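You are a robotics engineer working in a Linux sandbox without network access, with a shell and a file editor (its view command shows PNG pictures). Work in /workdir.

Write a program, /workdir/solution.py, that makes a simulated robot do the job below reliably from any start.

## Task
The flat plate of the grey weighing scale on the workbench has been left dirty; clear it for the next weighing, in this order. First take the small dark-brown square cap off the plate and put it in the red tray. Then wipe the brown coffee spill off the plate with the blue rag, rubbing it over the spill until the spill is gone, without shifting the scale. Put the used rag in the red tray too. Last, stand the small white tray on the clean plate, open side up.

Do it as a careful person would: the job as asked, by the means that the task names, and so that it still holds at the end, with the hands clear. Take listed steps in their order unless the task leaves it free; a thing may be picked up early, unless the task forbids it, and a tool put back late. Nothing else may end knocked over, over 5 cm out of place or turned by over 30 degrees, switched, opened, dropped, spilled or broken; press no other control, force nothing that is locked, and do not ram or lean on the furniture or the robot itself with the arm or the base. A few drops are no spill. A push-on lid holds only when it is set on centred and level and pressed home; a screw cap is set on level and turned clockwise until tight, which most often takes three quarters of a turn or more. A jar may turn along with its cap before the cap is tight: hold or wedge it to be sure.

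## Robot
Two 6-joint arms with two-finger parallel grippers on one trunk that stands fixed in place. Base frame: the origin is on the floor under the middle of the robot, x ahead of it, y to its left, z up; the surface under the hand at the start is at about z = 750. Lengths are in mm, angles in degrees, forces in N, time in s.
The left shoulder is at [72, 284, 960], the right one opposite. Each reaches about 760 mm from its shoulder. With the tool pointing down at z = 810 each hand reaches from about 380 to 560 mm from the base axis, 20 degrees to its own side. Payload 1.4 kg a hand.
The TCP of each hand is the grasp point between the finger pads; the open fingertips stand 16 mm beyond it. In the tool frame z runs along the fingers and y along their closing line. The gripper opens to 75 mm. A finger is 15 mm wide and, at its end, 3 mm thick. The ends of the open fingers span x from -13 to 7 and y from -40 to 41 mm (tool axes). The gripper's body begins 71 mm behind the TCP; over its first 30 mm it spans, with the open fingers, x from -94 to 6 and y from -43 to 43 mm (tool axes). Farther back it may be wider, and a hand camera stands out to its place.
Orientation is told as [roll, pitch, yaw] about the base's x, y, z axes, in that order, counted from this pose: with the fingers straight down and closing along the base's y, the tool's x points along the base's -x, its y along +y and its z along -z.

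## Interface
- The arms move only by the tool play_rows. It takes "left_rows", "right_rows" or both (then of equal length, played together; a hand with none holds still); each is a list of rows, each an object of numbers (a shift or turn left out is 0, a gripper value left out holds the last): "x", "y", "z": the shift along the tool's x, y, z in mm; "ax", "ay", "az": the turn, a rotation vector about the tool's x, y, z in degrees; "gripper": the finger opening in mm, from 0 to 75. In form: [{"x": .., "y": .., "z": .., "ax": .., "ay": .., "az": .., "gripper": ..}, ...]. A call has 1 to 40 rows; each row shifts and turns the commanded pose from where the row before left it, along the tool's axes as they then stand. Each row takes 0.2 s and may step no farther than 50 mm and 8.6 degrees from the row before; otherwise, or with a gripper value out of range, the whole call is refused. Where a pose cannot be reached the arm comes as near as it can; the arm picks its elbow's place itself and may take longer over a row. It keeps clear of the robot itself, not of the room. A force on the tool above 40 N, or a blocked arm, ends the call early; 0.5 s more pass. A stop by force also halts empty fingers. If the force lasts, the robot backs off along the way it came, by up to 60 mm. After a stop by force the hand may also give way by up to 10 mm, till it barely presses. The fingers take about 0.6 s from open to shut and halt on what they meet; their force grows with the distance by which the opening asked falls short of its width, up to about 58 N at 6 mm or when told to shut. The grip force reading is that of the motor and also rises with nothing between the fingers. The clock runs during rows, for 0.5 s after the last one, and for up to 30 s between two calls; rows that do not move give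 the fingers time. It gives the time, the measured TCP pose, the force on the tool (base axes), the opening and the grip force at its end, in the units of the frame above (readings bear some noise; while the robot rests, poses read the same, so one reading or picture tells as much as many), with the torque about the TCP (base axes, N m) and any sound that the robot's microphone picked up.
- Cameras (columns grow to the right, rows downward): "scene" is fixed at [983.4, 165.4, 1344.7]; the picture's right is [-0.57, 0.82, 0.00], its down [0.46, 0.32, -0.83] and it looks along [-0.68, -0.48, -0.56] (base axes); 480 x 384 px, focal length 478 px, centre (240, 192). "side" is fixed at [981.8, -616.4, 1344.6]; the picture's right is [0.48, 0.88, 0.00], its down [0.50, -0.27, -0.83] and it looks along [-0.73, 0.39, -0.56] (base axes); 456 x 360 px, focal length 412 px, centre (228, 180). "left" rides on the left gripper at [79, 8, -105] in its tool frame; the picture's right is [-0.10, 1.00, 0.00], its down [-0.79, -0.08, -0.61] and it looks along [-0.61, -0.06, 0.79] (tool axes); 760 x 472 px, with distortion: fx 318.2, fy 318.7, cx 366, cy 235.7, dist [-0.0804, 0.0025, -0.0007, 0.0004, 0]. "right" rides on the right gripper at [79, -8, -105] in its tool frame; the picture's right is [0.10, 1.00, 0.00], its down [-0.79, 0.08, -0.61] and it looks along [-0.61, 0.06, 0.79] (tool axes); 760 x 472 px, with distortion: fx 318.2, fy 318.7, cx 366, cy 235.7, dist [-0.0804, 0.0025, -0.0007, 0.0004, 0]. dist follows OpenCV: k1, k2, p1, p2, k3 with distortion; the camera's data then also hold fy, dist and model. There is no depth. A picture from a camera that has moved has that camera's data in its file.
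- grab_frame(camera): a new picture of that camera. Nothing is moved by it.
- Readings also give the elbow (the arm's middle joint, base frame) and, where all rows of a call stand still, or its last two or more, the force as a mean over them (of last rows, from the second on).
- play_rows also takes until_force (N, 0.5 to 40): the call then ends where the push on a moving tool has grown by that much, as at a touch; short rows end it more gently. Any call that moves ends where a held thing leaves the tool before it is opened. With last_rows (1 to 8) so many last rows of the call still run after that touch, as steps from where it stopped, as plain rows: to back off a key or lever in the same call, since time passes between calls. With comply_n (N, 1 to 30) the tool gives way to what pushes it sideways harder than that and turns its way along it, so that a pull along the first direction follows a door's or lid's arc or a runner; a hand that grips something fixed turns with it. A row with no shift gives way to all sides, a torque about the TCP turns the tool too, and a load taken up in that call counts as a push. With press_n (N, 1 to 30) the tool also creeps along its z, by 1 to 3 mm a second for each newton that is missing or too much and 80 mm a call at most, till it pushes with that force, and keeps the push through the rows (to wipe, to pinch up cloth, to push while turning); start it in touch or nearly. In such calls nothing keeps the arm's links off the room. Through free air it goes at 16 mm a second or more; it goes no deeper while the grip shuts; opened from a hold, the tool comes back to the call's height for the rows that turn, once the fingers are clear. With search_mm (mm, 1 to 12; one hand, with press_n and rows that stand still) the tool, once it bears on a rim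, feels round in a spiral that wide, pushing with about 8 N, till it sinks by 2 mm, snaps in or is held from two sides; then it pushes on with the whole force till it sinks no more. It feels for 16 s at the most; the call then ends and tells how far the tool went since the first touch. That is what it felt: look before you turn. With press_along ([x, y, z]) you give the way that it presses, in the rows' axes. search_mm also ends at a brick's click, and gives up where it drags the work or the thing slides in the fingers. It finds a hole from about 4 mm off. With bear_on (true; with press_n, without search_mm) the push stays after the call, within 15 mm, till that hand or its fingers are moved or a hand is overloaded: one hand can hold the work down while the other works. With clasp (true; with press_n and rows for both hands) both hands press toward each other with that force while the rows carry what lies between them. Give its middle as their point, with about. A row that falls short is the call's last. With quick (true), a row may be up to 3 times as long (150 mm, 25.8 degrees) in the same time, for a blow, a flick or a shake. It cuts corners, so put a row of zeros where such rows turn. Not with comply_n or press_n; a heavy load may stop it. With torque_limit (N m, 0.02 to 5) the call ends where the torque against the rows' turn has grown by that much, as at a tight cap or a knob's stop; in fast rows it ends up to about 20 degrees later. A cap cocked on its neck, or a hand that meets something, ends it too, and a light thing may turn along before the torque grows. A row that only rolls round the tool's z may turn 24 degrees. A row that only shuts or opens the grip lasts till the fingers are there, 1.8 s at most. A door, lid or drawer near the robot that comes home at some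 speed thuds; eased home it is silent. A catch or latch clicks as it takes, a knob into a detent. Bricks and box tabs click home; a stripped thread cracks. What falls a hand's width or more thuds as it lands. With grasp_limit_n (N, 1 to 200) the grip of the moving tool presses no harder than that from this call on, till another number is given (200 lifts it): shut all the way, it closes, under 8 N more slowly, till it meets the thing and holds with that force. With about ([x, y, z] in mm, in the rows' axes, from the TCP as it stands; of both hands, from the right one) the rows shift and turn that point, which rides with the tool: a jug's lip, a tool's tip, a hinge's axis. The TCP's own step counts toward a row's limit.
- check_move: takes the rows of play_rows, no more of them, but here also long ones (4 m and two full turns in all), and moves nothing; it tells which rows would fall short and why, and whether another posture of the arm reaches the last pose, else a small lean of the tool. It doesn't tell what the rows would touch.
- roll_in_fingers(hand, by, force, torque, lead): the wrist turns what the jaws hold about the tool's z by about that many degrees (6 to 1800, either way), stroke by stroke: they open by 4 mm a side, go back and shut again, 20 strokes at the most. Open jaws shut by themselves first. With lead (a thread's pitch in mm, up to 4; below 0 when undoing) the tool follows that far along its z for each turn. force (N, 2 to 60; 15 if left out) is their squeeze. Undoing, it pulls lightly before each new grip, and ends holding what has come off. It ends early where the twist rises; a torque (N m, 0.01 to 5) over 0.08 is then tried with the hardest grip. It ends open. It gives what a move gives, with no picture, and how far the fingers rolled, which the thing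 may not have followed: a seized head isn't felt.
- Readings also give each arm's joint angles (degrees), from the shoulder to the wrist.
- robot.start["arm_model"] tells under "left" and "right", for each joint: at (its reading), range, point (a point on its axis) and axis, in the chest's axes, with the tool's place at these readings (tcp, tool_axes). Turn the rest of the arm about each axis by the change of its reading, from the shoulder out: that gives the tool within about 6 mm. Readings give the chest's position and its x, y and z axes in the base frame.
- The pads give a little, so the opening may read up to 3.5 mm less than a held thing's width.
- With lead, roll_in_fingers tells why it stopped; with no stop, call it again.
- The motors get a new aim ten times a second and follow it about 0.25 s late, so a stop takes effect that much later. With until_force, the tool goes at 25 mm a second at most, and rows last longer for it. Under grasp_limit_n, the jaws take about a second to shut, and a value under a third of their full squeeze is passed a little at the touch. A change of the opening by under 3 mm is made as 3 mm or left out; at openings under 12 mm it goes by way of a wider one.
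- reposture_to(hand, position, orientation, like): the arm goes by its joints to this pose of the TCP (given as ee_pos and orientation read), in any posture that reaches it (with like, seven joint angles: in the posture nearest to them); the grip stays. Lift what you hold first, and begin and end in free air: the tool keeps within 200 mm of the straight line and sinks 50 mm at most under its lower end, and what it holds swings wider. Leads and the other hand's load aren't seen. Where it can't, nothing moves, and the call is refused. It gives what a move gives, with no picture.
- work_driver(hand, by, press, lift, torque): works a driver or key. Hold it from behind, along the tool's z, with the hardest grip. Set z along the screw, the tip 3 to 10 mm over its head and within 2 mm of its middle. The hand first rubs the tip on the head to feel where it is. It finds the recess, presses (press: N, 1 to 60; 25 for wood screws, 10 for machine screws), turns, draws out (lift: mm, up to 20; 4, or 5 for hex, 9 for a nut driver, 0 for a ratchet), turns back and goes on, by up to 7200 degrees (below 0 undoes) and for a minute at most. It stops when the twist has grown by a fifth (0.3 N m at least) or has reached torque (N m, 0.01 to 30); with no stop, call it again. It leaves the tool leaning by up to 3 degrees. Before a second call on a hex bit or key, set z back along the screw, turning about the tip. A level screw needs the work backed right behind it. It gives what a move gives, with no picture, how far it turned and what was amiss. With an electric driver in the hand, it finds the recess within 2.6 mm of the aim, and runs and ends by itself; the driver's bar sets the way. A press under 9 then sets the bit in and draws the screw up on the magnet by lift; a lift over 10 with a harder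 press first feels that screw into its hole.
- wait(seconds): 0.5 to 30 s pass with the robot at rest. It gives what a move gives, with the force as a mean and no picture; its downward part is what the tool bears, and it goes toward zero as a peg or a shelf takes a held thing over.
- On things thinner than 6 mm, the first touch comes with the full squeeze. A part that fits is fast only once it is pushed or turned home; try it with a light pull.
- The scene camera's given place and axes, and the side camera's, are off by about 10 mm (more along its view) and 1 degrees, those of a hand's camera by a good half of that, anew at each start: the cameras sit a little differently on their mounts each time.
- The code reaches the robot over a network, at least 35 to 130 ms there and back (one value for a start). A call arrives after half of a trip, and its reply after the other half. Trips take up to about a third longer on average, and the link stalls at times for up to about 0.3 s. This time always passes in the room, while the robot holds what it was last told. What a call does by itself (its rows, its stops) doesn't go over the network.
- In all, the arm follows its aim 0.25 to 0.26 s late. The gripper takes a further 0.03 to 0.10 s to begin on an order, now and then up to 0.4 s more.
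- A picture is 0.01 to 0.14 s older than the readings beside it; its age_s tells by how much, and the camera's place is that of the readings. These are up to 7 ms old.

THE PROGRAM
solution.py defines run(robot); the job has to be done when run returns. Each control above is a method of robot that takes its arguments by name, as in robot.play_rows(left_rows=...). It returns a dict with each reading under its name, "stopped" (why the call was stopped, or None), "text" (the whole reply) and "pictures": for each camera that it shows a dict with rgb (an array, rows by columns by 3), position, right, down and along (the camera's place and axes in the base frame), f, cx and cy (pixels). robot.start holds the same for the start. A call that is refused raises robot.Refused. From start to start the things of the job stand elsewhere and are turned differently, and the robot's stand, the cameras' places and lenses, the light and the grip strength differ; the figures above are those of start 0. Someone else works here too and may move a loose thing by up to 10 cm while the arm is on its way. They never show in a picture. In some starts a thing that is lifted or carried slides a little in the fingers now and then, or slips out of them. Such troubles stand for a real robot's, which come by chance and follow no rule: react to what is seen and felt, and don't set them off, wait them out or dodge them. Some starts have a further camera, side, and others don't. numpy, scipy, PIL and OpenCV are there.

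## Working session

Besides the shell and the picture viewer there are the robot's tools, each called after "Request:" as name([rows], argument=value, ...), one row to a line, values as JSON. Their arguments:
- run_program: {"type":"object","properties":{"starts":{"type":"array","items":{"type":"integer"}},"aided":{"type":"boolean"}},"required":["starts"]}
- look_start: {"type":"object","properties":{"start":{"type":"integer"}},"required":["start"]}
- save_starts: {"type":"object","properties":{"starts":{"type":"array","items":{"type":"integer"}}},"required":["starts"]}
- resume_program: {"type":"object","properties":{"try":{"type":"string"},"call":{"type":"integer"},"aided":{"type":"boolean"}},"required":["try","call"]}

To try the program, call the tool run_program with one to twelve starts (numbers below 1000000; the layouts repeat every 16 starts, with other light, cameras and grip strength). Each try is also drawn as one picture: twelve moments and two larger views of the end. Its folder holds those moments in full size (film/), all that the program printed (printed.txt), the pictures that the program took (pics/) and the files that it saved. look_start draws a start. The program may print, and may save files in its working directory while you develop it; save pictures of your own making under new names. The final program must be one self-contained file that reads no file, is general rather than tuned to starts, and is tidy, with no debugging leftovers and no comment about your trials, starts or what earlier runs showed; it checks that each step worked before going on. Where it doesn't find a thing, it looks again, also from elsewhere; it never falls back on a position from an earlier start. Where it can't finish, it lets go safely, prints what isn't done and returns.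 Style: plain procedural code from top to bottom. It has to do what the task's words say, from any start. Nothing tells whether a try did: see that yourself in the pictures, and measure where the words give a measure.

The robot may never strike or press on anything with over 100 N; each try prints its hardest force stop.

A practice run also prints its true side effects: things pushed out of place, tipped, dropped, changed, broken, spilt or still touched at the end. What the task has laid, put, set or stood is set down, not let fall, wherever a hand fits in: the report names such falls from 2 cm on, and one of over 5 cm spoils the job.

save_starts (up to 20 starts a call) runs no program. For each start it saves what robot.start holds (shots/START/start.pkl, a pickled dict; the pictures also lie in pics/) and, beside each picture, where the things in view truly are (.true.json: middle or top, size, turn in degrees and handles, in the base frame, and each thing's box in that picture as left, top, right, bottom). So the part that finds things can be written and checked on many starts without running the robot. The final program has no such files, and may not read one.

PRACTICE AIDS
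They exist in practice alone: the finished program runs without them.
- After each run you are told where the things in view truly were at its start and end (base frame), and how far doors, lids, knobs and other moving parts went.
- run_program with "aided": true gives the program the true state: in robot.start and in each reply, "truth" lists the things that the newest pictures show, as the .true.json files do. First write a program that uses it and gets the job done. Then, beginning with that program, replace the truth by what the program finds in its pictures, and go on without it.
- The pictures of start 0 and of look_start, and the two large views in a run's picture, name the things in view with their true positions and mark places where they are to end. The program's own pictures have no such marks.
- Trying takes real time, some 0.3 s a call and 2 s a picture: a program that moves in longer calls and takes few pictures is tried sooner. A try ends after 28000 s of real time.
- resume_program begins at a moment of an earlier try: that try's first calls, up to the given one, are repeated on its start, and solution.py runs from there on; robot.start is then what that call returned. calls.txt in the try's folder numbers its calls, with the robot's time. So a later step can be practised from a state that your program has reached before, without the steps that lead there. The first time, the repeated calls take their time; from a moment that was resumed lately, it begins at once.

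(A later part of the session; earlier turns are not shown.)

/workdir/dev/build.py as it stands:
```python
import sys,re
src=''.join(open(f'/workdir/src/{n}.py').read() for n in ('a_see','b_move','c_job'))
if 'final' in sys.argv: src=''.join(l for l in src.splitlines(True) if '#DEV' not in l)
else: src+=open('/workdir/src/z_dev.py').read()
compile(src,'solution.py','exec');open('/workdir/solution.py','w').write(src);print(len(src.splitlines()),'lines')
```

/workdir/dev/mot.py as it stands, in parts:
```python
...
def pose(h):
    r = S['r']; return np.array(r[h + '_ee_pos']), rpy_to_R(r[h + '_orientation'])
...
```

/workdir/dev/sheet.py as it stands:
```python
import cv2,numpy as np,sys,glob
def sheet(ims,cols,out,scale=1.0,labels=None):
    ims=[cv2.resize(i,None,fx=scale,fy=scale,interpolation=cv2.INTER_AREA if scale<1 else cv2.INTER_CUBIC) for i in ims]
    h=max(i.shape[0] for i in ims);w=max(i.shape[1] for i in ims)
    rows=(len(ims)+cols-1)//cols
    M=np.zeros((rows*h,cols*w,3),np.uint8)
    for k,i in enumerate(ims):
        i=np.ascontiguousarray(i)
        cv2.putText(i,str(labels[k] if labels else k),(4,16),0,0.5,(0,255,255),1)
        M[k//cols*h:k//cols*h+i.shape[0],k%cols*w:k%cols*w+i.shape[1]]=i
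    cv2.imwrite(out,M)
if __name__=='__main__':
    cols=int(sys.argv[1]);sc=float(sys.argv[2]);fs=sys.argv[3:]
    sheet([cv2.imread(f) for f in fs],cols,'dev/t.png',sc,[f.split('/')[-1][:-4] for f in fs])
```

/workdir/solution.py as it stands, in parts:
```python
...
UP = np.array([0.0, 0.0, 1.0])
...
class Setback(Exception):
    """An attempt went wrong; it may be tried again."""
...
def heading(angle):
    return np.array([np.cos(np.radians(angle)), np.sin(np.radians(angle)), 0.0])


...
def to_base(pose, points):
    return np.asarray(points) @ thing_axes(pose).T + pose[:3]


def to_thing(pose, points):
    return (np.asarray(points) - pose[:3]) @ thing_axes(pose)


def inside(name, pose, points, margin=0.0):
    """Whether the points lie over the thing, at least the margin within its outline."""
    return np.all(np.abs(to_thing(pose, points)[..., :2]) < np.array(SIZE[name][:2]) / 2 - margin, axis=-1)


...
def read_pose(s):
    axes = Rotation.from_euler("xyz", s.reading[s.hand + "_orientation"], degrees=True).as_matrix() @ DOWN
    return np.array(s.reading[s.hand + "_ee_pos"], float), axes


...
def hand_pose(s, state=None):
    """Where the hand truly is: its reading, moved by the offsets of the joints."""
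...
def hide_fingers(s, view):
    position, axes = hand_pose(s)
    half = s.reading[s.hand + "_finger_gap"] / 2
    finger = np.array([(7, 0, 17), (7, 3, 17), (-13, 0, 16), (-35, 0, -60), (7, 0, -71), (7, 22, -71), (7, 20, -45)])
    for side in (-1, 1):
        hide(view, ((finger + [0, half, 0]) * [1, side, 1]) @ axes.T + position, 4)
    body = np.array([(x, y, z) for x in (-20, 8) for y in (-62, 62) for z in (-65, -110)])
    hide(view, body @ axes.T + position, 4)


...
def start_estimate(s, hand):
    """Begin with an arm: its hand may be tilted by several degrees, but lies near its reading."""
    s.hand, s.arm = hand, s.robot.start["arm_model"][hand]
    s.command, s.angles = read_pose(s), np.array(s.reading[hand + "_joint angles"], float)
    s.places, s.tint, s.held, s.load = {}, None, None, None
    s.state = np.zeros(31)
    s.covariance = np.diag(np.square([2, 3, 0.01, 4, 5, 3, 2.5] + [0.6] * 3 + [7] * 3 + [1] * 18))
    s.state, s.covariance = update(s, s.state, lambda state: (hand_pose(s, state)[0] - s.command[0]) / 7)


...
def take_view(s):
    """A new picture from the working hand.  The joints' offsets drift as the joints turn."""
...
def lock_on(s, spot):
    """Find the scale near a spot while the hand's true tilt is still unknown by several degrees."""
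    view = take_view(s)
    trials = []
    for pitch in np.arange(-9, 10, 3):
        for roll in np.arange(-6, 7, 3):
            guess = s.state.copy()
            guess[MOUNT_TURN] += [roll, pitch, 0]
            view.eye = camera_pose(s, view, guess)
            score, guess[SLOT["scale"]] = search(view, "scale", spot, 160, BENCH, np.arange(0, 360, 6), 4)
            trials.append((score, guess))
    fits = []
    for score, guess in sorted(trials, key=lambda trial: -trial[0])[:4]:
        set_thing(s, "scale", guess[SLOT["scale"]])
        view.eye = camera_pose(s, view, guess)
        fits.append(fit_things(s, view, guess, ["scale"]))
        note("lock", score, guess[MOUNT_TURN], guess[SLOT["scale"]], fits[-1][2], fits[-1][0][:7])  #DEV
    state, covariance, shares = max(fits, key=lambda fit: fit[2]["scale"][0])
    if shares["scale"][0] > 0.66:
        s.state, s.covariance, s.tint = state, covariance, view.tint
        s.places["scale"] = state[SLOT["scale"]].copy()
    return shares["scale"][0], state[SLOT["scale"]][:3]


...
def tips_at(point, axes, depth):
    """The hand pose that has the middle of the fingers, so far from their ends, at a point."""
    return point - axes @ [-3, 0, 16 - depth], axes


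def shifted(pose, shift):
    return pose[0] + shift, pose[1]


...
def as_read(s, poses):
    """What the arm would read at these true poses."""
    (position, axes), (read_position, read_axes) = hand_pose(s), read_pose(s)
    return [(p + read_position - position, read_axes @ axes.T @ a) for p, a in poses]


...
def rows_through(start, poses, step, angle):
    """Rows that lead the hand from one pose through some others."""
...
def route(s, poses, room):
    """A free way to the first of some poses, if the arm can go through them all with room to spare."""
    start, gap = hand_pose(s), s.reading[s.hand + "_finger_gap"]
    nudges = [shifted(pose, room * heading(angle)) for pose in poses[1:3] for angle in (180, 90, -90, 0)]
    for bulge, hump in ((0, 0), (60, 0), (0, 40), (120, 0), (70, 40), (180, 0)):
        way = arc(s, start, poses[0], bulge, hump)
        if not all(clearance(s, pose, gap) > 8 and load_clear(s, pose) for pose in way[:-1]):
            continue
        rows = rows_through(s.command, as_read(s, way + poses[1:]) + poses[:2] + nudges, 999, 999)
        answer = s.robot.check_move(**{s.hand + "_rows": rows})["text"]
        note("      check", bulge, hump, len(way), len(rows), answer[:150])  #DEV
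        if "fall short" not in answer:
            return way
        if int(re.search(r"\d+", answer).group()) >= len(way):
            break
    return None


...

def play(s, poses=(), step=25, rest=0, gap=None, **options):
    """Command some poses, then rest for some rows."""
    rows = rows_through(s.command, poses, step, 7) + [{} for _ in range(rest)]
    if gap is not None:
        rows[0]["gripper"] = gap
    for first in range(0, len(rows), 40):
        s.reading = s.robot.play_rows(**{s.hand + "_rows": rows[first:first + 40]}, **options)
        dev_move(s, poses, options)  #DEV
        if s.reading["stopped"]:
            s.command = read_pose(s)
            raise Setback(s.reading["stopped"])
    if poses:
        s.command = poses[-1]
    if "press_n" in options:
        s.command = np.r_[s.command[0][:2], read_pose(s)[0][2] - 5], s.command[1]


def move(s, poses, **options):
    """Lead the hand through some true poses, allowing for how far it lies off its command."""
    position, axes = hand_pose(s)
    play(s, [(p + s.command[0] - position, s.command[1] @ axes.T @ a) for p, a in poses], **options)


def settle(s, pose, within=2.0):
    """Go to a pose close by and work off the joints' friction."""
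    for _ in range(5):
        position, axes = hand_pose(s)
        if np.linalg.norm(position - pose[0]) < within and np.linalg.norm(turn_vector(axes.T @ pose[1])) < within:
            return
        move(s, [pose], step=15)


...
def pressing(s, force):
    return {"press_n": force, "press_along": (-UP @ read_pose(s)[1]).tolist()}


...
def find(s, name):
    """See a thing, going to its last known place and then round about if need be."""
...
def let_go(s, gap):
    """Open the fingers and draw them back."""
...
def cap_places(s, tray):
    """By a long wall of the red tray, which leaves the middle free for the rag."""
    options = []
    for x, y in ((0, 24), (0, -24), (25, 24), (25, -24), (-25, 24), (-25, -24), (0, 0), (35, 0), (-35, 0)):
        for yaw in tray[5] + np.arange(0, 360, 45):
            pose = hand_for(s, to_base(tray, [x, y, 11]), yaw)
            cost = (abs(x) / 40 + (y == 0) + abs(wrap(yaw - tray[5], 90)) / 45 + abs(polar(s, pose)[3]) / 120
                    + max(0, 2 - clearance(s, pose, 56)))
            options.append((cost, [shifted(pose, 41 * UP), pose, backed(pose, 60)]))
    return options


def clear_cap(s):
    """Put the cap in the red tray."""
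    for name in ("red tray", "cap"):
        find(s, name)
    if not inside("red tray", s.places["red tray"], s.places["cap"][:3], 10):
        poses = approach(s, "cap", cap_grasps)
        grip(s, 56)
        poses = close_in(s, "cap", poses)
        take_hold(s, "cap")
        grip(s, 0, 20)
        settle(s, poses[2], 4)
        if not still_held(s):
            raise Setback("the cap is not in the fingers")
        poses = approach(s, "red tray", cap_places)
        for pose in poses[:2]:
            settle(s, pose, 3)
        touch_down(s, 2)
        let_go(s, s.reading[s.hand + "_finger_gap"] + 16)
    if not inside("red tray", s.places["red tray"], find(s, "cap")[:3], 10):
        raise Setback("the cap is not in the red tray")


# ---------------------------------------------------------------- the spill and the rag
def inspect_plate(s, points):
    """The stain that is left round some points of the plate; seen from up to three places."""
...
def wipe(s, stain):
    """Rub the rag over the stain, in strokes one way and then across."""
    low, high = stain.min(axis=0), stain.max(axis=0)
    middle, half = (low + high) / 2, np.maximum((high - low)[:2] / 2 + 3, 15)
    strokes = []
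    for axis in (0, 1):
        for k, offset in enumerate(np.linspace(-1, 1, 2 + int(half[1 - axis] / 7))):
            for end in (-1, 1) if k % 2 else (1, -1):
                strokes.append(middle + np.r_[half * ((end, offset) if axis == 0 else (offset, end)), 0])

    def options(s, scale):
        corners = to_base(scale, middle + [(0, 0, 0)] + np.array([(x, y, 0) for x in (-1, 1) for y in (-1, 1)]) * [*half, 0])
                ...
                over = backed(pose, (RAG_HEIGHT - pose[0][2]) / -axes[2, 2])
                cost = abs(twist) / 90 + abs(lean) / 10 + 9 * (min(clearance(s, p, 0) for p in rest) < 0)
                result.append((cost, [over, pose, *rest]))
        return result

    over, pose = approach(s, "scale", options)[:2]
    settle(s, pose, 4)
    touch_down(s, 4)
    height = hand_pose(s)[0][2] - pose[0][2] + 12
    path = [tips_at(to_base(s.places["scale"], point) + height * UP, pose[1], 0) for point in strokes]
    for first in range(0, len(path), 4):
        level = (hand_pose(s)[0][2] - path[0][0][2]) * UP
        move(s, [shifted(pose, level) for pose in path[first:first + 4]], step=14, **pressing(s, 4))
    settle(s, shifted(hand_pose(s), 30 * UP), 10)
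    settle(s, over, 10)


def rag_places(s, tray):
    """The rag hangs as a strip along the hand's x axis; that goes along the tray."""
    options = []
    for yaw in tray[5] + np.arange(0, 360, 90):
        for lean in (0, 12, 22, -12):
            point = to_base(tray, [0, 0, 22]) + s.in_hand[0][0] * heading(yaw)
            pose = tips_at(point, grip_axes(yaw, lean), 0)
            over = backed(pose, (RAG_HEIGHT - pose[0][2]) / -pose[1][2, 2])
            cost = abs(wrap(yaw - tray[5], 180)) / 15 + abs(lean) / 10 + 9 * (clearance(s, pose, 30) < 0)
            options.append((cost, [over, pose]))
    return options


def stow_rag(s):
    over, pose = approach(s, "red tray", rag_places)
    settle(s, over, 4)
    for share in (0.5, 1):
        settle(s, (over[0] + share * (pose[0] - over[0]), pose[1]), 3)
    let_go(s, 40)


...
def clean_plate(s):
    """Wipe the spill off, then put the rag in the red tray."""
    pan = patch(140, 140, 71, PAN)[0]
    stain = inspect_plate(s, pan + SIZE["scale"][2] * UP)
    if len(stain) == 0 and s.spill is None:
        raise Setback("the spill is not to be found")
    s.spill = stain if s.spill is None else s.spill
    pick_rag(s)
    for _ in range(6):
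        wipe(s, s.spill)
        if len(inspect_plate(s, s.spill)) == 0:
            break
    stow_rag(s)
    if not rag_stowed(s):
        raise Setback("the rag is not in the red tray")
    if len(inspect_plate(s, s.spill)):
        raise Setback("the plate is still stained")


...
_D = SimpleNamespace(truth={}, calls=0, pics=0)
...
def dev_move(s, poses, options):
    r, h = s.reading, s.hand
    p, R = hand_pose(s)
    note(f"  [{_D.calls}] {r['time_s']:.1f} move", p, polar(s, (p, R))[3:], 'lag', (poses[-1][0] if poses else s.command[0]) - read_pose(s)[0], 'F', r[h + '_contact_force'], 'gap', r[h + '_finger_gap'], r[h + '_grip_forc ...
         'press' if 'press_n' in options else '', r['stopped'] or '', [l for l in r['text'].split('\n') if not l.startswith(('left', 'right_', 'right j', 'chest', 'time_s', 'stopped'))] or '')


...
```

```bash
cd /workdir && python3 - <<'E'
import re
def sub(f,a,b,n=1):
    t=open(f).read(); assert t.count(a)>=1,(f,a); assert n==0 or t.count(a)==n,(f,a,t.count(a)); open(f,'w').write(t.replace(a,b))
A,B,C,Z=['src/%s.py'%n for n in('a_see','b_move','c_job','z_dev')]
sub(A,'''    s.command, s.angles = read_pose(s), np.array(s.reading[hand + "_joint angles"], float)
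''','''    (position, s.commanded), s.angles = read_pose(s), np.array(s.reading[hand + "_joint angles"], float)
''')
sub(A,"(hand_pose(s, state)[0] - s.command[0]) / 7","(hand_pose(s, state)[0] - position) / 7")
sub(B,"rows = rows_through(s.command, as_read(s, way + poses[1:]) + poses[:2] + nudges, 999, 999)",
      "rows = rows_through((read_pose(s)[0], s.commanded), as_read(s, way + poses[1:]) + poses[:2] + nudges, 999, 999)")
t=open(B).read()
i,j=t.index("def play("),t.index("def settle(")
t=t[:i]+'''def move(s, poses=(), step=25, rest=0, gap=None, **options):
    """Lead the hand through some true poses, allowing for how far it lies off its command; then rest for some rows."""
    position, axes = hand_pose(s)
    poses = [(p, s.commanded @ axes.T @ a) for p, a in poses]
    rows = rows_through((position, s.commanded), poses, step, 7) + [{} for _ in range(rest)]
    if gap is not None:
        rows[0]["gripper"] = gap
    for first in range(0, len(rows), 40):
        s.reading = s.robot.play_rows(**{s.hand + "_rows": rows[first:first + 40]}, **options)
        dev_move(s, poses, options)  #DEV
        if s.reading["stopped"]:
            s.commanded = read_pose(s)[1]
            raise Setback(s.reading["stopped"])
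    if poses:
        s.commanded = poses[-1][1]


'''+t[j:]
t=t.replace("play(s,","move(s,")
open(B,'w').write(t)
sub(C,"play(s,","move(s,")
sub(C,'''    height = hand_pose(s)[0][2] - pose[0][2] + 12
    path = [tips_at(to_base(s.places["scale"], point) + height * UP, pose[1], 0) for point in strokes]
    for first in range(0, len(path), 4):
        level = (hand_pose(s)[0][2] - path[0][0][2]) * UP
        move(s, [shifted(pose, level) for pose in path[first:first + 4]], step=14, **pressing(s, 4))
''','''    position, axes = hand_pose(s)
    path = [tips_at(point, axes, 0)[0] for point in to_base(s.places["scale"], strokes)]
    move(s, [(np.r_[point[:2], position[2]], axes) for point in path], step=14, **pressing(s, 4))
''')
sub(C,"(high - low)[:2] / 2 + 3, 15)","(high - low)[:2] / 2 + 6, 20)")
sub(C,'''    move(s, rest=6, gap=0, **pressing(s, 5))''','''    move(s, rest=6, gap=0, grasp_limit_n=200, **pressing(s, 5))''')
sub(C,'''            point = to_base(tray, [0, 0, 22]) + s.in_hand[0][0] * heading(yaw)
''','''            point = to_base(tray, [0, aside, 22]) + s.in_hand[0][0] * heading(yaw)
''')
sub(C,'''    """The rag hangs as a strip along the hand's x axis; that goes along the tray."""
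    options = []
''','''    """The rag hangs as a strip along the hand's x axis; that goes along the tray, beside the cap."""
    options, aside = [], -10 * np.sign(s.cap_in_tray[1])
''')
sub(C,"let_go(s, 40)","let_go(s, 20)")
sub(C,'''    if not inside("red tray", s.places["red tray"], find(s, "cap")[:3], 10):
        raise Setback("the cap is not in the red tray")
''','''    if not inside("red tray", s.places["red tray"], find(s, "cap")[:3], 10):
        raise Setback("the cap is not in the red tray")
    s.cap_in_tray = to_thing(s.places["red tray"], s.places["cap"][:3])
''')
sub(C,"((0, 24), (0, -24), (25, 24), (25, -24), (-25, 24), (-25, -24), (0, 0), (35, 0), (-35, 0))","((0, 22), (0, -22), (25, 22), (25, -22), (-25, 22), (-25, -22), (0, 0), (35, 0), (-35, 0))")
sub(C,'''    for _ in range(6):
        wipe(s, s.spill)
        if len(inspect_plate(s, s.spill)) == 0:
            break
''','''    for _ in range(6):
        wipe(s, s.spill)
        if len(inspect_plate(s, s.spill)) == 0:
            break
    wipe(s, s.spill)
''')
sub(Z,"'lag', (poses[-1][0] if poses else s.command[0]) - read_pose(s)[0],","'off', poses[-1][0] - p if poses else '',")
sub(A,'''    view = take_view(s)
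    for name in s.places.keys() & {"red tray", "white tray"}:''','''    view = take_view(s)
    dev_keep(s, wanted)  #DEV
    for name in s.places.keys() & {"red tray", "white tray"}:''')
open(Z,'a').write('''

def dev_keep(s, wanted):
    import pickle
    d = {k: v for k, v in vars(s).items() if k not in ('robot', 'view', 'brightest')}
    d['reading'] = {k: v for k, v in s.reading.items() if k not in ('pictures', 'truth')}
    pickle.dump((d, wanted, {k: v for k, v in s.view.picture.items() if k != 'rgb'}, _D.truth), open(f"k{_D.calls:03d}.pkl", "wb"))
    cv2.imwrite(f"k{_D.calls:03d}.png", s.view.picture['rgb'][..., ::-1])
''')
E
python3 dev/build.py; grep -n "s.command\b" solution.py
```

```text
1313 lines
705:    """Lead the hand through some true poses, allowing for how far it lies off its command; then rest for some rows."""
```

Request:
run_program(starts=[0,1,2,15], aided=true)

```text
start 0: the program ran to its end; ended at 239 s after 190 calls; force stops 0; side effects: none; picture: runs/010_start0/film.png
truly, at the start (base frame, mm): square bottle cap middle [412.0, -303.0, 781.0], turned 47.0 degrees; reject tray middle [270.0, -235.0, 767.0], turned -180.0 degrees; cleaning rag middle [258.0, -388.0, 751.0], its own corners [[337.0, -306.0, 751.0], [180.0, -309.0, 751.0], [181.0, -466.0, 753.0], [338.0, -463.0, 751.0]], 100% lying open; weighing tray middle [663.0, -336.0, 760.0], turned -138.0 degrees; kitchen scale pan top [450.0, -338.0, 768.0], turned -180.0 degrees; staking pin middle [139.0, -535.0, 796.0], slid to -0.0 (shut 0.0, open 6.0); kitchen scale tare button middle [395.0, -234.0, 769.0], slid to -0.0 (shut 0.0, open 2.0); kitchen scale middle [450.0, -320.0, 759.0], turned -180.0 degrees; right press trigger middle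 [73.0, -498.0, 785.0], slid to -0.0 (shut 0.0, open 3.0)
truly, at the end (base frame, mm): square bottle cap middle [273.0, -203.0, 767.0], turned 176.0 degrees; reject tray middle [270.0, -235.0, 767.0], turned 180.0 degrees; cleaning rag middle [272.0, -238.0, 768.0], its own corners [[341.0, -209.0, 758.0], [228.0, -231.0, 755.0], [201.0, -284.0, 755.0], [328.0, -245.0, 755.0]], 37% lying open; weighing tray middle [453.0, -341.0, 778.0], turned -180.0 degrees; kitchen scale pan top [450.0, -338.0, 768.0], turned 180.0 degrees; kitchen scale tare button middle [395.0, -234.0, 769.0], slid to -0.0 (shut 0.0, open 2.0); kitchen scale middle [450.0, -320.0, 759.0], turned 180.0 degrees; right press trigger middle [73.0, -498.0, 785.0], slid to -0.0 (shut 0.0, open 3.0)
truly, parts that move: staking pin slides from 0 (shut) to 6 (open) mm: -0 at the start, -0 to -0 on the way, -0 at the end; kitchen scale tare button slides from 0 (shut) to 2 (open) mm: -0 at the start, -0 to -0 on the way, -0 at the end; right press trigger slides from 0 (shut) to 3 (open) mm: -0 at the start, -0 to -0 on the way, -0 at the end; middle press air lever turns from 90 (shut) to 0 (open) degrees: 0 at the start, 0 to 0 on the way, 0 at the end
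Done: cap and rag are in the red tray, and the white tray stands on the clean plate.

start 1: the program ran to its end; ended at 753 s after 635 calls; force stops 0; side effects: none; picture: runs/010_start1/film.png
truly, at the start (base frame, mm): square bottle cap middle [205.0, 300.0, 781.0], turned 61.0 degrees; reject tray middle [247.0, 124.0, 767.0], turned -48.0 degrees; cleaning rag middle [375.0, 245.0, 751.0], its own corners [[261.0, 242.0, 751.0], [374.0, 134.0, 751.0], [485.0, 245.0, 753.0], [371.0, 354.0, 751.0]], 100% lying open; weighing tray middle [55.0, 501.0, 760.0], turned -7.0 degrees; kitchen scale pan top [204.0, 345.0, 768.0], turned -45.0 degrees; kitchen scale middle [191.0, 332.0, 759.0], turned -45.0 degrees; kitchen scale tare button middle [169.0, 233.0, 769.0], slid to -0.0 (shut 0.0, open 2.0); middle press air lever middle [145.0, 614.0, 794.0], turned to 0.0 degrees (shut 90.0, open 0.0); wand stem middle [483.0, 574.0, 763.0], turned 20.0 degrees; wand stem middle [458.0, 616.0, 763.0], turned -68.0 degrees; parts tray middle [488.0, 615.0, 762.0], turned -48.0 degrees; wand stem middle [452.0, 645.0, 763.0], turned -61.0 degrees; wand stem middle [514.0, 631.0, 763.0], turned 39.0 degrees; right press trigger middle [583.0, 192.0, 785.0], slid to -0.0 (shut 0.0, open 3.0); hex key middle [375.0, 714.0, 752.0], turned 35.0 degrees; tip tray middle [661.0, 541.0, 757.0], turned 45.0 degrees
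truly, at the end (base frame, mm): square bottle cap middle [205.0, 300.0, 781.0], turned 61.0 degrees; reject tray middle [247.0, 124.0, 767.0], turned -48.0 degrees; cleaning rag middle [375.0, 245.0, 751.0], its own corners [[261.0, 242.0, 751.0], [374.0, 134.0, 751.0], [485.0, 245.0, 753.0], [371.0, 354.0, 751.0]], 100% lying open; weighing tray middle [55.0, 501.0, 760.0], turned -7.0 degrees; kitchen scale pan top [204.0, 345.0, 768.0], turned -45.0 degrees; right press trigger middle [583.0, 192.0, 785.0], slid to -0.0 (shut 0.0, open 3.0); staking pin middle [563.0, 265.0, 796.0], slid to -0.0 (shut 0.0, open 6.0); staking pin middle [657.0, 170.0, 796.0], slid to -0.0 (shut 0.0, open 6.0); finished wand middle [833.0, 12.0, 763.0], turned 133.0 degrees; finished wand middle [857.0, -12.0, 763.0], turned 137.0 degrees; right press air lever middle [920.0, 241.0, 794.0], turned to 0.0 degrees (shut 90.0, open 0.0); finished wand middle [880.0, -35.0, 763.0], turned 141.0 degrees; tip tray middle [661.0, 541.0, 757.0], turned 45.0 degrees; parts tray middle [884.0, -35.0, 767.0], turned -47.0 degrees; kitchen scale tare button middle [169.0, 233.0, 769.0], slid to -0.0 (shut 0.0, open 2.0); kitchen scale middle [191.0, 332.0, 759.0], turned -45.0 degrees
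truly, parts that move: kitchen scale tare button slides from 0 (shut) to 2 (open) mm: -0 at the start, -0 to -0 on the way, -0 at the end; middle press air lever turns from 90 (shut) to 0 (open) degrees: 0 at the start, 0 to 0 on the way, 0 at the end; right press trigger slides from 0 (shut) to 3 (open) mm: -0 at the start, -0 to -0 on the way, -0 at the end; staking pin slides from 0 (shut) to 6 (open) mm: -0 at the start, -0 to -0 on the way, -0 at the end; right press air lever turns from 90 (shut) to 0 (open) degrees: 0 at the start, 0 to 0 on the way, 0 at the end
Setback while trying to find the scale: the scale is not to be found
Setback while trying to find the scale: the scale is not to be found
Setback while trying to find the scale: the scale is not to be found
Not done: find the scale; put the cap in the red tray; wipe the plate and put the rag in the red tray; stand the white tray on the plate

start 2: the program ran to its end; ended at 113 s after 110 calls; force stops 0; side effects: none; picture: runs/010_start2/film.png
truly, at the start (base frame, mm): square bottle cap middle [365.0, -314.0, 781.0], turned -4.0 degrees; reject tray middle [220.0, -235.0, 767.0], turned -180.0 degrees; cleaning rag middle [208.0, -388.0, 751.0], its own corners [[287.0, -306.0, 751.0], [130.0, -309.0, 751.0], [131.0, -466.0, 753.0], [288.0, -463.0, 751.0]], 100% lying open; weighing tray middle [620.0, -405.0, 760.0], turned 49.0 degrees; kitchen scale pan top [400.0, -338.0, 768.0], turned -180.0 degrees; kitchen scale tare button middle [345.0, -234.0, 769.0], slid to -0.0 (shut 0.0, open 2.0); kitchen scale middle [400.0, -320.0, 759.0], turned -180.0 degrees; staking pin middle [89.0, -535.0, 796.0], slid to -0.0 (shut 0.0, open 6.0); right press trigger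 middle [23.0, -498.0, 785.0], slid to -0.0 (shut 0.0, open 3.0)
truly, at the end (base frame, mm): square bottle cap middle [245.0, -203.0, 767.0], turned 90.0 degrees; reject tray middle [220.0, -235.0, 767.0], turned -180.0 degrees; cleaning rag middle [208.0, -388.0, 751.0], its own corners [[287.0, -306.0, 751.0], [130.0, -309.0, 751.0], [131.0, -466.0, 753.0], [288.0, -463.0, 751.0]], 100% lying open; weighing tray middle [620.0, -405.0, 760.0], turned 49.0 degrees; kitchen scale pan top [400.0, -338.0, 768.0], turned 180.0 degrees; kitchen scale middle [400.0, -320.0, 759.0], turned 180.0 degrees; kitchen scale tare button middle [345.0, -234.0, 769.0], slid to -0.0 (shut 0.0, open 2.0); right press trigger middle [23.0, -498.0, 785.0], slid to -0.0 (shut 0.0, open 3.0); wand stem middle [364.0, -697.0, 763.0], turned -115.0 degrees; wand stem middle [412.0, -710.0, 763.0], turned 157.0 degrees; parts tray middle [390.0, -730.0, 762.0], turned 177.0 degrees; flocked tip middle [222.0, -780.0, 757.0], turned 71.0 degrees; flocked tip middle [219.0, -796.0, 757.0], turned 43.0 degrees; wand stem middle [437.0, -726.0, 763.0], turned 164.0 degrees; tip tray middle [215.0, -800.0, 757.0], turned -90.0 degrees; wand stem middle [383.0, -760.0, 763.0], turned -96.0 degrees
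truly, parts that move: kitchen scale tare button slides from 0 (shut) to 2 (open) mm: -0 at the start, -0 to -0 on the way, -0 at the end; staking pin slides from 0 (shut) to 6 (open) mm: -0 at the start, -0 to -0 on the way, -0 at the end; right press trigger slides from 0 (shut) to 3 (open) mm: -0 at the start, -0 to -0 on the way, -0 at the end; middle press air lever turns from 90 (shut) to 0 (open) degrees: 0 at the start, 0 to 0 on the way, 0 at the end
Setback while trying to wipe the plate and put the rag in the red tray: the rag has moved
Setback while trying to wipe the plate and put the rag in the red tray: the rag has moved
Setback while trying to wipe the plate and put the rag in the red tray: the rag has moved
Not done: wipe the plate and put the rag in the red tray; stand the white tray on the plate

start 15: the program ran to its end; ended at 235 s after 177 calls; force stops 0; side effects: none; picture: runs/010_start15/film.png
truly, at the start (base frame, mm): square bottle cap middle [387.0, -297.0, 781.0], turned 114.0 degrees; reject tray middle [270.0, -235.0, 767.0], turned -180.0 degrees; cleaning rag middle [258.0, -388.0, 751.0], its own corners [[337.0, -306.0, 751.0], [180.0, -309.0, 751.0], [181.0, -466.0, 753.0], [338.0, -463.0, 751.0]], 100% lying open; weighing tray middle [698.0, -220.0, 760.0], turned -158.0 degrees; kitchen scale pan top [450.0, -338.0, 768.0], turned -180.0 degrees; kitchen scale tare button middle [395.0, -234.0, 769.0], slid to -0.0 (shut 0.0, open 2.0); staking pin middle [139.0, -535.0, 796.0], slid to -0.0 (shut 0.0, open 6.0); kitchen scale middle [450.0, -320.0, 759.0], turned -180.0 degrees; right press trigger middle [73.0, -498.0, 785.0], slid to -0.0 (shut 0.0, open 3.0)
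truly, at the end (base frame, mm): square bottle cap middle [269.0, -207.0, 767.0], turned -180.0 degrees; reject tray middle [270.0, -235.0, 767.0], turned 180.0 degrees; cleaning rag middle [270.0, -252.0, 765.0], its own corners [[341.0, -245.0, 768.0], [201.0, -217.0, 759.0], [206.0, -283.0, 755.0], [333.0, -284.0, 755.0]], 29% lying open; weighing tray middle [456.0, -340.0, 778.0], turned -179.0 degrees; kitchen scale pan top [450.0, -338.0, 768.0], turned 180.0 degrees; kitchen scale tare button middle [395.0, -234.0, 769.0], slid to -0.0 (shut 0.0, open 2.0); kitchen scale middle [450.0, -320.0, 759.0], turned 180.0 degrees; staking pin middle [139.0, -535.0, 796.0], slid to -0.0 (shut 0.0, open 6.0); right press trigger middle [73.0, -498.0, 785.0], slid to -0.0 (shut 0.0, open 3.0); middle press air lever middle [682.0, -486.0, 794.0], turned to 0.0 degrees (shut 90.0, open 0.0)
truly, parts that move: kitchen scale tare button slides from 0 (shut) to 2 (open) mm: -0 at the start, -0 to -0 on the way, -0 at the end; staking pin slides from 0 (shut) to 6 (open) mm: -0 at the start, -0 to -0 on the way, -0 at the end; right press trigger slides from 0 (shut) to 3 (open) mm: -0 at the start, -0 to -0 on the way, -0 at the end; middle press air lever turns from 90 (shut) to 0 (open) degrees: 0 at the start, 0 to 0 on the way, 0 at the end; middle press trigger slides from 0 (shut) to 3 (open) mm: -0 at the start, -0 to -0 on the way, -0 at the end
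Done: cap and rag are in the red tray, and the white tray stands on the clean plate.
```

```bash
cd /workdir; head -70 runs/010_start1/log.txt | cut -c1-220; echo; grep -n "rag" runs/010_start2/log.txt | cut -c1-150 | head -40
```

```text
guess red tray 0.88339883 [255. 130. 750.   0.   0. 132.]
guess scale 0.36246774 [195. 342. 750.   0.   0. 318.]
guess white tray 0.459275 [511. 270. 750.   0.   0. 138.]
guess rag 0.89904803 [359. 226. 750.   0.   0.  42.]
===== find the scale
    option 0.0 0.04 [ 272.  -180.   978.3] [243.6  29.5  18.3 -29.5   0.    0.    0. ]
      check 0 0 7 8 every row is in reach
  [2] 4.8 move [290.3 -95.7 975.1] [-41.7  -0.5   0.1  -0. ] off [ 0.  -1.4  3.2] F [0.9, 1.4, -0.4] gap 75.0 0.1   
  [3] 6.6 move [ 272.2 -180.1  979.9] [-29.1   0.   -0.1  -0. ] off [-0.2  0.1 -1.6] F [4.8, 2.9, 2.3] gap 75.0 0.1   
    option -4.88 0.0 [256.3 245.8 970. ] [203.6 -15.5  10.   32.7   0.    0.   -0. ]
      check 0 0 5 6 every row is in reach
  [6] 9.2 move [275.  269.9 971.1] [21.4 -0.1  0.  -0. ] off [-1.8 -1.4 -0. ] F [4.7, 0.1, 2.3] gap 75.0 0.0   
  [7] 10.1 move [256.9 247.1 970.4] [32.5 -0.1 -0.1  0. ] off [-0.6 -1.3 -0.4] F [5.3, -0.8, 2.1] gap 75.0 0.0   
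lock 0.34863833 [ 0. -6. -0.] [211. 334. 750.   0.   0. 312.] {'scale': (np.float64(0.32727272727272727), np.float64(0.35454545454545455))} [-0.2 -0.6  0.   1.6 -1.8 -0.6 -0.1]
lock 0.34804434 [ 6.  0. -0.] [187. 294. 750.   0.   0. 312.] {'scale': (np.float64(0.3090909090909091), np.float64(0.34545454545454546))} [-0.5 -0.3  0.   1.3 -1.4 -1.4 -0.1]
lock 0.34690973 [ 3. -9. -0.] [227. 326. 750.   0.   0. 312.] {'scale': (np.float64(0.32727272727272727), np.float64(0.35454545454545455))} [-0.4 -0.8  0.   1.4 -1.8 -1.  -0.2]
lock 0.34636423 [ 6.  3. -0.] [179. 290. 750.   0.   0. 312.] {'scale': (np.float64(0.3181818181818182), np.float64(0.35454545454545455))} [-0.6 -0.5  0.   1.4 -1.5 -1.5 -0.1]
    option -6.3 0.0 [159.6 188.3 930. ] [149.7 -48.3 -30.  -62.8   0.   15.   -0. ]
      check 0 0 7 8 every row is in reach
  [11] 18.4 move [201.2 200.1 949.2] [-20.   -0.2   7.9  -0. ] off [ 2.1  3.1 -1.9] F [2.2, -0.7, 1.4] gap 75.0 0.1   
  [12] 20.8 move [158.8 189.5 927.7] [-62.8  -0.9  15.5  -0.1] off [ 0.8 -1.2  2.3] F [2.0, -3.8, 0.9] gap 75.0 0.1   
lock 0.30365124 [ 3.  9. -0.] [271. -30. 750.   0.   0. 216.] {'scale': (np.float64(0.19090909090909092), np.float64(0.34545454545454546))} [ 1.2  5.1  0.  -1.6  4.7  3.1  0.1]
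lock 0.2871557 [ 6.  6. -0.] [275. -26. 750.   0.   0. 222.] {'scale': (np.float64(0.3181818181818182), np.float64(0.36363636363636365))} [-0.5  5.3  0.  -2.2  5.4 -1.7 -1.9]
lock 0.2859761 [ 6.  9. -0.] [251. -18. 750.   0.   0. 228.] {'scale': (np.float64(0.2818181818181818), np.float64(0.3090909090909091))} [ 1.4  7.   0.  -2.6  6.8  3.7 -0. ]
lock 0.28117806 [ 3.  6. -0.] [271. -30. 750.   0.   0. 216.] {'scale': (np.float64(0.2), np.float64(0.33636363636363636))} [ 1.   4.9  0.  -1.3  4.3  2.7 -0.1]
    option -8.82 0.0 [345.8 157.2 970. ] [319.5 -26.6  10.   39.3  -0.  -20.    0. ]
      check 0 0 7 8 every row is in reach
  [16] 29.8 move [256.8 157.6 950.4] [-5.8 -0.3 -4.4  0. ] off [ 2.7 -1.6  1.5] F [-5.3, 1.9, -1.8] gap 75.0 0.0   
  [17] 32.1 move [344.5 155.6 970.5] [ 39.7  -0.3 -20.    0. ] off [ 1.3  1.6 -0.5] F [-4.5, 0.3, -3.3] gap 75.0 0.0   
lock 0.4111989 [-6.  9. -0.] [555. 266. 750.   0.   0. 180.] {'scale': (np.float64(0.32727272727272727), np.float64(0.6))} [-0.5  5.3  0.  -4.6  8.5 -1.8 -2. ]
lock 0.39573848 [-3.  9. -0.] [555. 250. 750.   0.   0. 180.] {'scale': (np.float64(0.32727272727272727), np.float64(0.6))} [-0.9  4.7  0.  -4.   7.4 -2.7 -1.5]
lock 0.38926923 [-6.  0. -0.] [595. 242. 750.   0.   0. 204.] {'scale': (np.float64(0.2818181818181818), np.float64(0.6272727272727273))} [ 1.9  2.1  0.  -3.3  5.   4.6 -2.4]
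lock 0.38731614 [-3.  0. -0.] [599. 230. 750.   0.   0. 210.] {'scale': (np.float64(0.33636363636363636), np.float64(0.6545454545454545))} [ 1.5  2.   0.  -3.6  5.2  3.4 -2.3]
    option 1.51 0.0 [-78.2 116.3 890. ] [ 229.9 -126.9  -70.    28.6    0.     0.     0. ]
      check 0 0 17 18 left hand would fall short: row 12, 13, 14, 15, 16, 17 (row 12: the arm would meet the robot's body; short by 7.0 mm and 2.0 degrees; no clear posture
      check 60 0 18 19 left hand would fall short: row 13, 14, 15, 16, 17, 18 (row 13: the arm would meet the robot's body; short by 23.0 mm and 4.0 degrees; no clear postur
      check 0 40 18 19 left hand would fall short: row 13, 14, 15, 16, 17, 18 (row 13: the arm would meet the robot's body; short by 15.0 mm and 3.0 degrees; no clear postur
      check 120 0 18 19 left hand would fall short: row 9, 10, 11, 12, 13, 14, 15, 16, 17, 18 (row 9: the arm would meet the other arm; short by 37.0 mm and 6.0 degrees; no c
      check 70 40 18 19 left hand would fall short: row 13, 14, 15, 16, 17, 18 (row 13: the arm would meet the robot's body; short by 17.0 mm and 3.0 degrees; no clear postur
      check 180 0 18 19 left hand would fall short: row 5, 6, 7, 8, 9, 10, 11, 12, 13, 14 (row 5: the arm would meet the other arm; short by 10.0 mm and 1.0 degrees; no clear
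    option 1.53 0.0 [-78.2 116.3 890. ] [ 229.9 -126.9  -70.    28.6   -0.    15.     0. ]
      check 0 0 17 18 left hand would fall short: row 12, 13, 14, 15, 16, 17 (row 12: the arm would meet the robot's body; short by 7.0 mm and 2.0 degrees; no clear posture
      check 60 0 18 19 left hand would fall short: row 13, 14, 15, 16, 17, 18 (row 13: the arm would meet the robot's body; short by 12.0 mm and 2.0 degrees; no clear postur
      check 0 40 18 19 left hand would fall short: row 13, 14, 15, 16, 17, 18 (row 13: the arm would meet the robot's body; short by 15.0 mm and 4.0 degrees; no clear postur
      check 120 0 18 19 left hand would fall short: row 7, 8, 9, 10, 11, 12, 13, 14, 15, 16, 17, 18 (row 7: the arm would meet the other arm; short by 4.0 mm and 1.0 degrees;
      check 70 40 18 19 left hand would fall short: row 13, 14, 15, 16, 17, 18 (row 13: the arm would meet the robot's body; short by 7.0 mm and 1.0 degrees; no clear posture
      check 180 0 18 19 left hand would fall short: row 5, 6, 7, 8, 9, 10, 11, 13, 14, 15, 16, 17, 18 (row 5: the arm would meet the other arm; short by 24.0 mm and 3.0 degre
    option 1.56 0.0 [-23.1 123.2 890. ] [ 195.4 -115.2  -70.    51.8    0.     0.    -0. ]
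      check 0 0 15 16 left hand would fall short: row 14, 15 (row 14: the arm would meet the robot's body; short by 8.0 mm and 2.0 degrees; no clear posture reaches the las
      check 60 0 17 18 left hand would fall short: row 14, 15, 16, 17 (row 14: the arm would meet the robot's body; short by 18.0 mm and 3.0 degrees; no clear posture reache
      check 0 40 16 17 left hand would fall short: row 15, 16 (row 15: the arm would meet the robot's body; short by 11.0 mm and 2.0 degrees; no clear posture reaches the la
      check 120 0 18 19 left hand would fall short: row 15, 16, 17, 18 (row 15: the arm would meet the robot's body; short by 21.0 mm and 3.0 degrees; no clear posture reache
      check 70 40 18 19 left hand would fall short: row 15, 16, 17, 18 (row 15: the arm would meet the robot's body; short by 28.0 mm and 4.0 degrees; no clear posture reache
      check 180 0 18 19 left hand would fall short: row 6, 7, 8, 9, 10, 11, 12 (row 6: the arm would meet the other arm; short by 22.0 mm and 2.0 degrees; no clear posture re
    option 1.6 0.0 [-70.9 165.8 890. ] [ 187.6 -134.3  -70.    35.9   -0.    15.     0. ]
      check 0 0 18 19 left hand would fall short: row 13, 14, 15, 16, 17, 18 (row 13: the arm would meet the robot's body; short by 15.0 mm and 4.0 degrees; another posture
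      check 60 0 18 19 left hand would fall short: row 12, 13, 14, 15, 16, 17, 18 (row 12: the arm would meet the robot's body; short by 15.0 mm and 3.0 degrees; another pos
      check 0 40 18 19 left hand would fall short: row 13, 14, 15, 16, 17, 18 (row 13: the arm would meet the robot's body; short by 15.0 mm and 4.0 degrees; another posture
      check 120 0 18 19 left hand would fall short: row 8, 9, 10, 11, 12, 13, 14, 15, 16 (row 8: the arm would meet the other arm; short by 6.0 mm and 1.0 degrees; another po
      check 70 40 18 19 left hand would fall short: row 12, 13, 14, 15, 16, 17, 18 (row 12: the arm would meet the robot's body; short by 11.0 mm and 2.0 degrees; another pos
      check 180 0 18 19 left hand would fall short: row 5, 6, 7, 8, 9, 10, 11, 12, 13, 14, 18 (row 5: the arm would meet the other arm; short by 9.0 mm and 1.0 degrees; anoth
    option 1.66 0.0 [-70.9 165.8 890. ] [ 187.6 -134.3  -70.    35.9    0.     0.     0. ]
      check 0 0 18 19 left hand would fall short: row 13, 14, 15, 16, 17, 18 (row 13: the arm would meet the robot's body; short by 15.0 mm and 4.0 degrees; another posture
      check 60 0 18 19 left hand would fall short: row 12, 13, 14, 15, 16, 17, 18 (row 12: the arm would meet the robot's body; short by 23.0 mm and 4.0 degrees; another pos
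      check 0 40 18 19 left hand would fall short: row 13, 14, 15, 16, 17, 18 (row 13: the arm would meet the robot's body; short by 15.0 mm and 4.0 degrees; another posture
      check 120 0 18 19 left hand would fall short: row 13, 14, 15, 16, 17, 18 (row 13: the arm would meet the robot's body; short by 31.0 mm and 5.0 degrees; another posture
      check 70 40 18 19 left hand would fall short: row 12, 13, 14, 15, 16, 17, 18 (row 12: the arm would meet the robot's body; short by 20.0 mm and 4.0 degrees; another pos
      check 180 0 18 19 left hand would fall short: row 6, 7, 8, 9, 10, 11, 12 (row 6: the arm would meet the other arm; short by 37.0 mm and 5.0 degrees; another posture of 
    option 1.66 0.0 [-26.6 163.3 890. ] [ 161.9 -122.3  -70.    94.     0.     0.     0. ]
      check 0 0 16 17 every row is in reach

4:guess rag 0.8638166 [ 222. -377.  750.    0.    0.    0.]
150:===== wipe the plate and put the rag in the red tray
176:       rag None 
188:   rag 4390 0.57 [ 202.5 -388.3  750.     0.     0.     3. ]
189:       rag [ 202.5 -388.3  750.     0.     0.     3. ] err [-5.5 -0.3  0. ] yaw 3.0 rel [-1.3 -1.6 -1.2] tilt None [[131.0, -466.0, 753.0], [288.0
200:   rag 2052 0.35 [ 218.8 -396.3  750.     0.     0.     0. ]
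201:       rag [ 218.8 -396.3  750.     0.     0.     0. ] err [10.8 -8.3  0. ] yaw 0.0 rel [-16.9   6.5  -1.1] tilt None [[131.0, -466.0, 753.0], [28
202:  approach rag 22.240810690976463
206:  close in rag 0.0
216:   rag 828 0.17 [ 220.1 -397.4  750.     0.     0.     0. ]
217:       rag [ 270.1 -393.4  750.     0.     0.    90. ] err [62.1 -5.4  0. ] yaw -0.0 rel [-68.3   4.2  -0.8] tilt None [[131.0, -466.0, 753.0], [2
218:  close in rag 51.46061271119918
219:!!!!! the rag has moved
222:===== wipe the plate and put the rag in the red tray
256:   rag 5017 0.57 [ 216.1 -393.5  750.     0.     0.     0. ]
257:       rag [ 216.1 -393.5  750.     0.     0.     0. ] err [ 8.1 -5.5  0. ] yaw 0.0 rel [-14.5   4.1  -1. ] tilt None [[131.0, -466.0, 753.0], [28
268:   rag 2751 0.36 [ 220.5 -393.4  750.     0.     0.     3. ]
269:       rag [ 220.5 -393.4  750.     0.     0.     3. ] err [12.5 -5.4  0. ] yaw 3.0 rel [-19.2   4.2  -0.9] tilt None [[131.0, -466.0, 753.0], [28
270:  approach rag 8.495098361991797
273:  close in rag 0.0
283:   rag 809 0.18 [ 219.3 -394.5  750.     0.     0.     0. ]
284:       rag [ 269.3 -386.5  750.     0.     0.    86.9] err [61.3  1.5  0. ] yaw -3.1 rel [-68.   -2.   -0.5] tilt None [[131.0, -466.0, 753.0], [2
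285:  close in rag 57.63533289044662
286:!!!!! the rag has moved
289:===== wipe the plate and put the rag in the red tray
336:   rag 4803 0.63 [ 208.9 -391.7  750.     0.     0.     3. ]
337:       rag [ 208.9 -391.7  750.     0.     0.     3. ] err [ 0.9 -3.7  0. ] yaw 3.0 rel [-7.7  1.2 -1. ] tilt None [[131.0, -466.0, 753.0], [288.0
349:   rag 2374 0.39 [ 221.7 -397.2  750.     0.     0.     0. ]
350:       rag [ 221.7 -397.2  750.     0.     0.     0. ] err [13.7 -9.2  0. ] yaw 0.0 rel [-20.3   7.   -0.8] tilt None [[131.0, -466.0, 753.0], [28
351:  approach rag 17.986923285475957
355:  close in rag 0.0
365:   rag 867 0.17 [ 217.1 -383.1  750.     0.     0.     3. ]
366:       rag [ 265.1 -395.1  750.     0.     0.    88.1] err [57.1 -7.1  0. ] yaw -1.9 rel [-63.5   5.6  -0.4] tilt None [[131.0, -466.0, 753.0], [2
367:  close in rag 46.16696913864611
368:!!!!! the rag has moved
```

View /workdir/runs/010_start1/film.png

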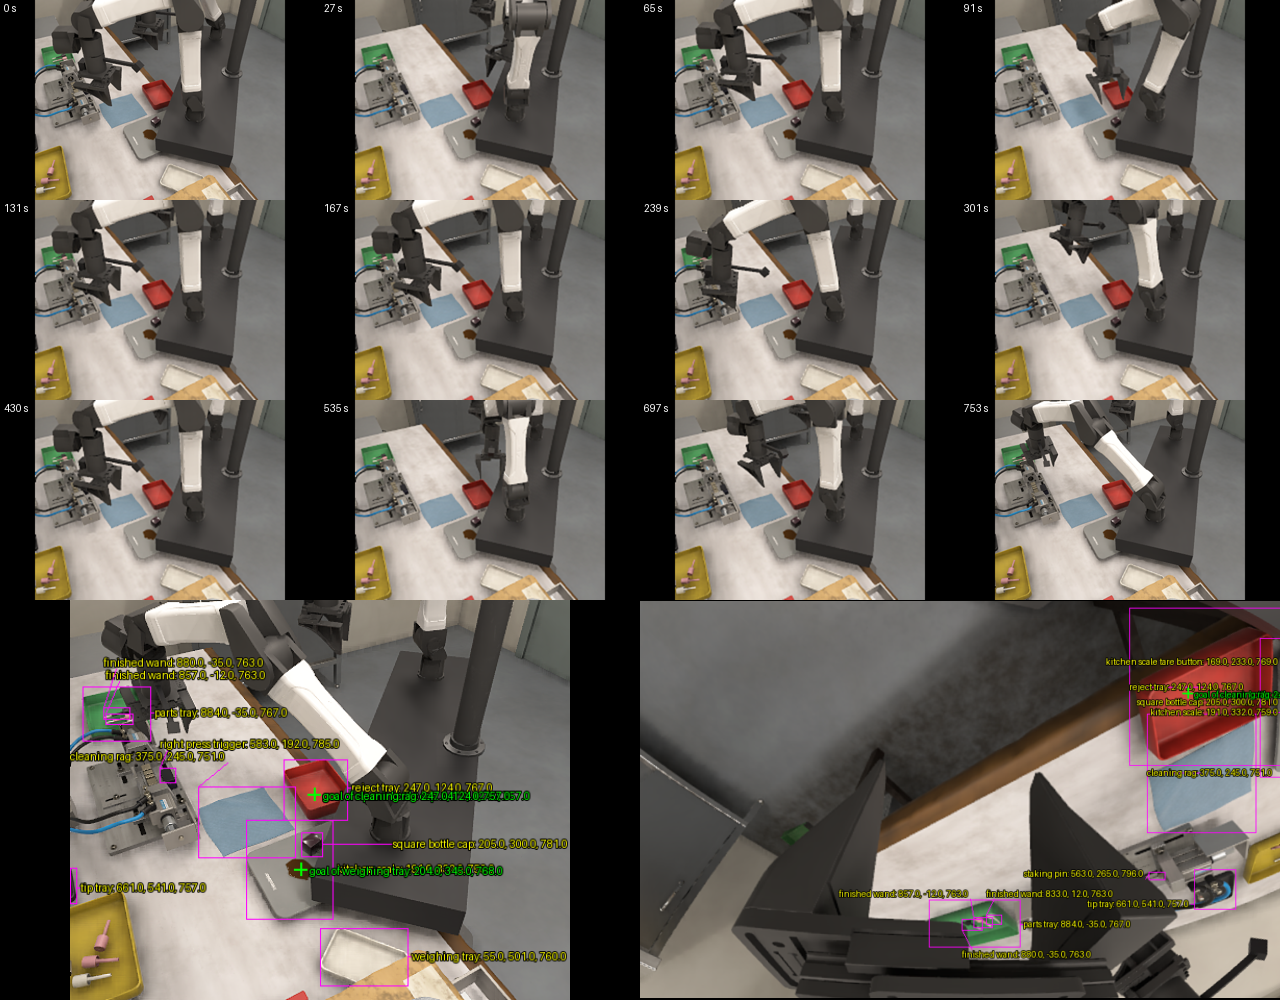

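```bash
cd /workdir && ls runs/010_start1/pics | grep png | head -30 | tr '\n' ' '; python3 dev/sheet.py 2 0.85 $(ls runs/010_start1/pics/*left.png | sed -n '3p;5p;7p;9p;11p;13p')
```

```text
000_left.png 000_right.png 000_scene.png 000_side.png 005_left.png 009_left.png 010_left.png 016_left.png 017_left.png 023_left.png 024_left.png 062_left.png 063_left.png 070_left.png 071_left.png 076_right.png 081_right.png 082_right.png 088_left.png 091_left.png 092_left.png 096_right.png 101_right.png 102_right.png 107_right.png 108_right.png 112_left.png 118_left.png 119_left.png 127_right.png 
```

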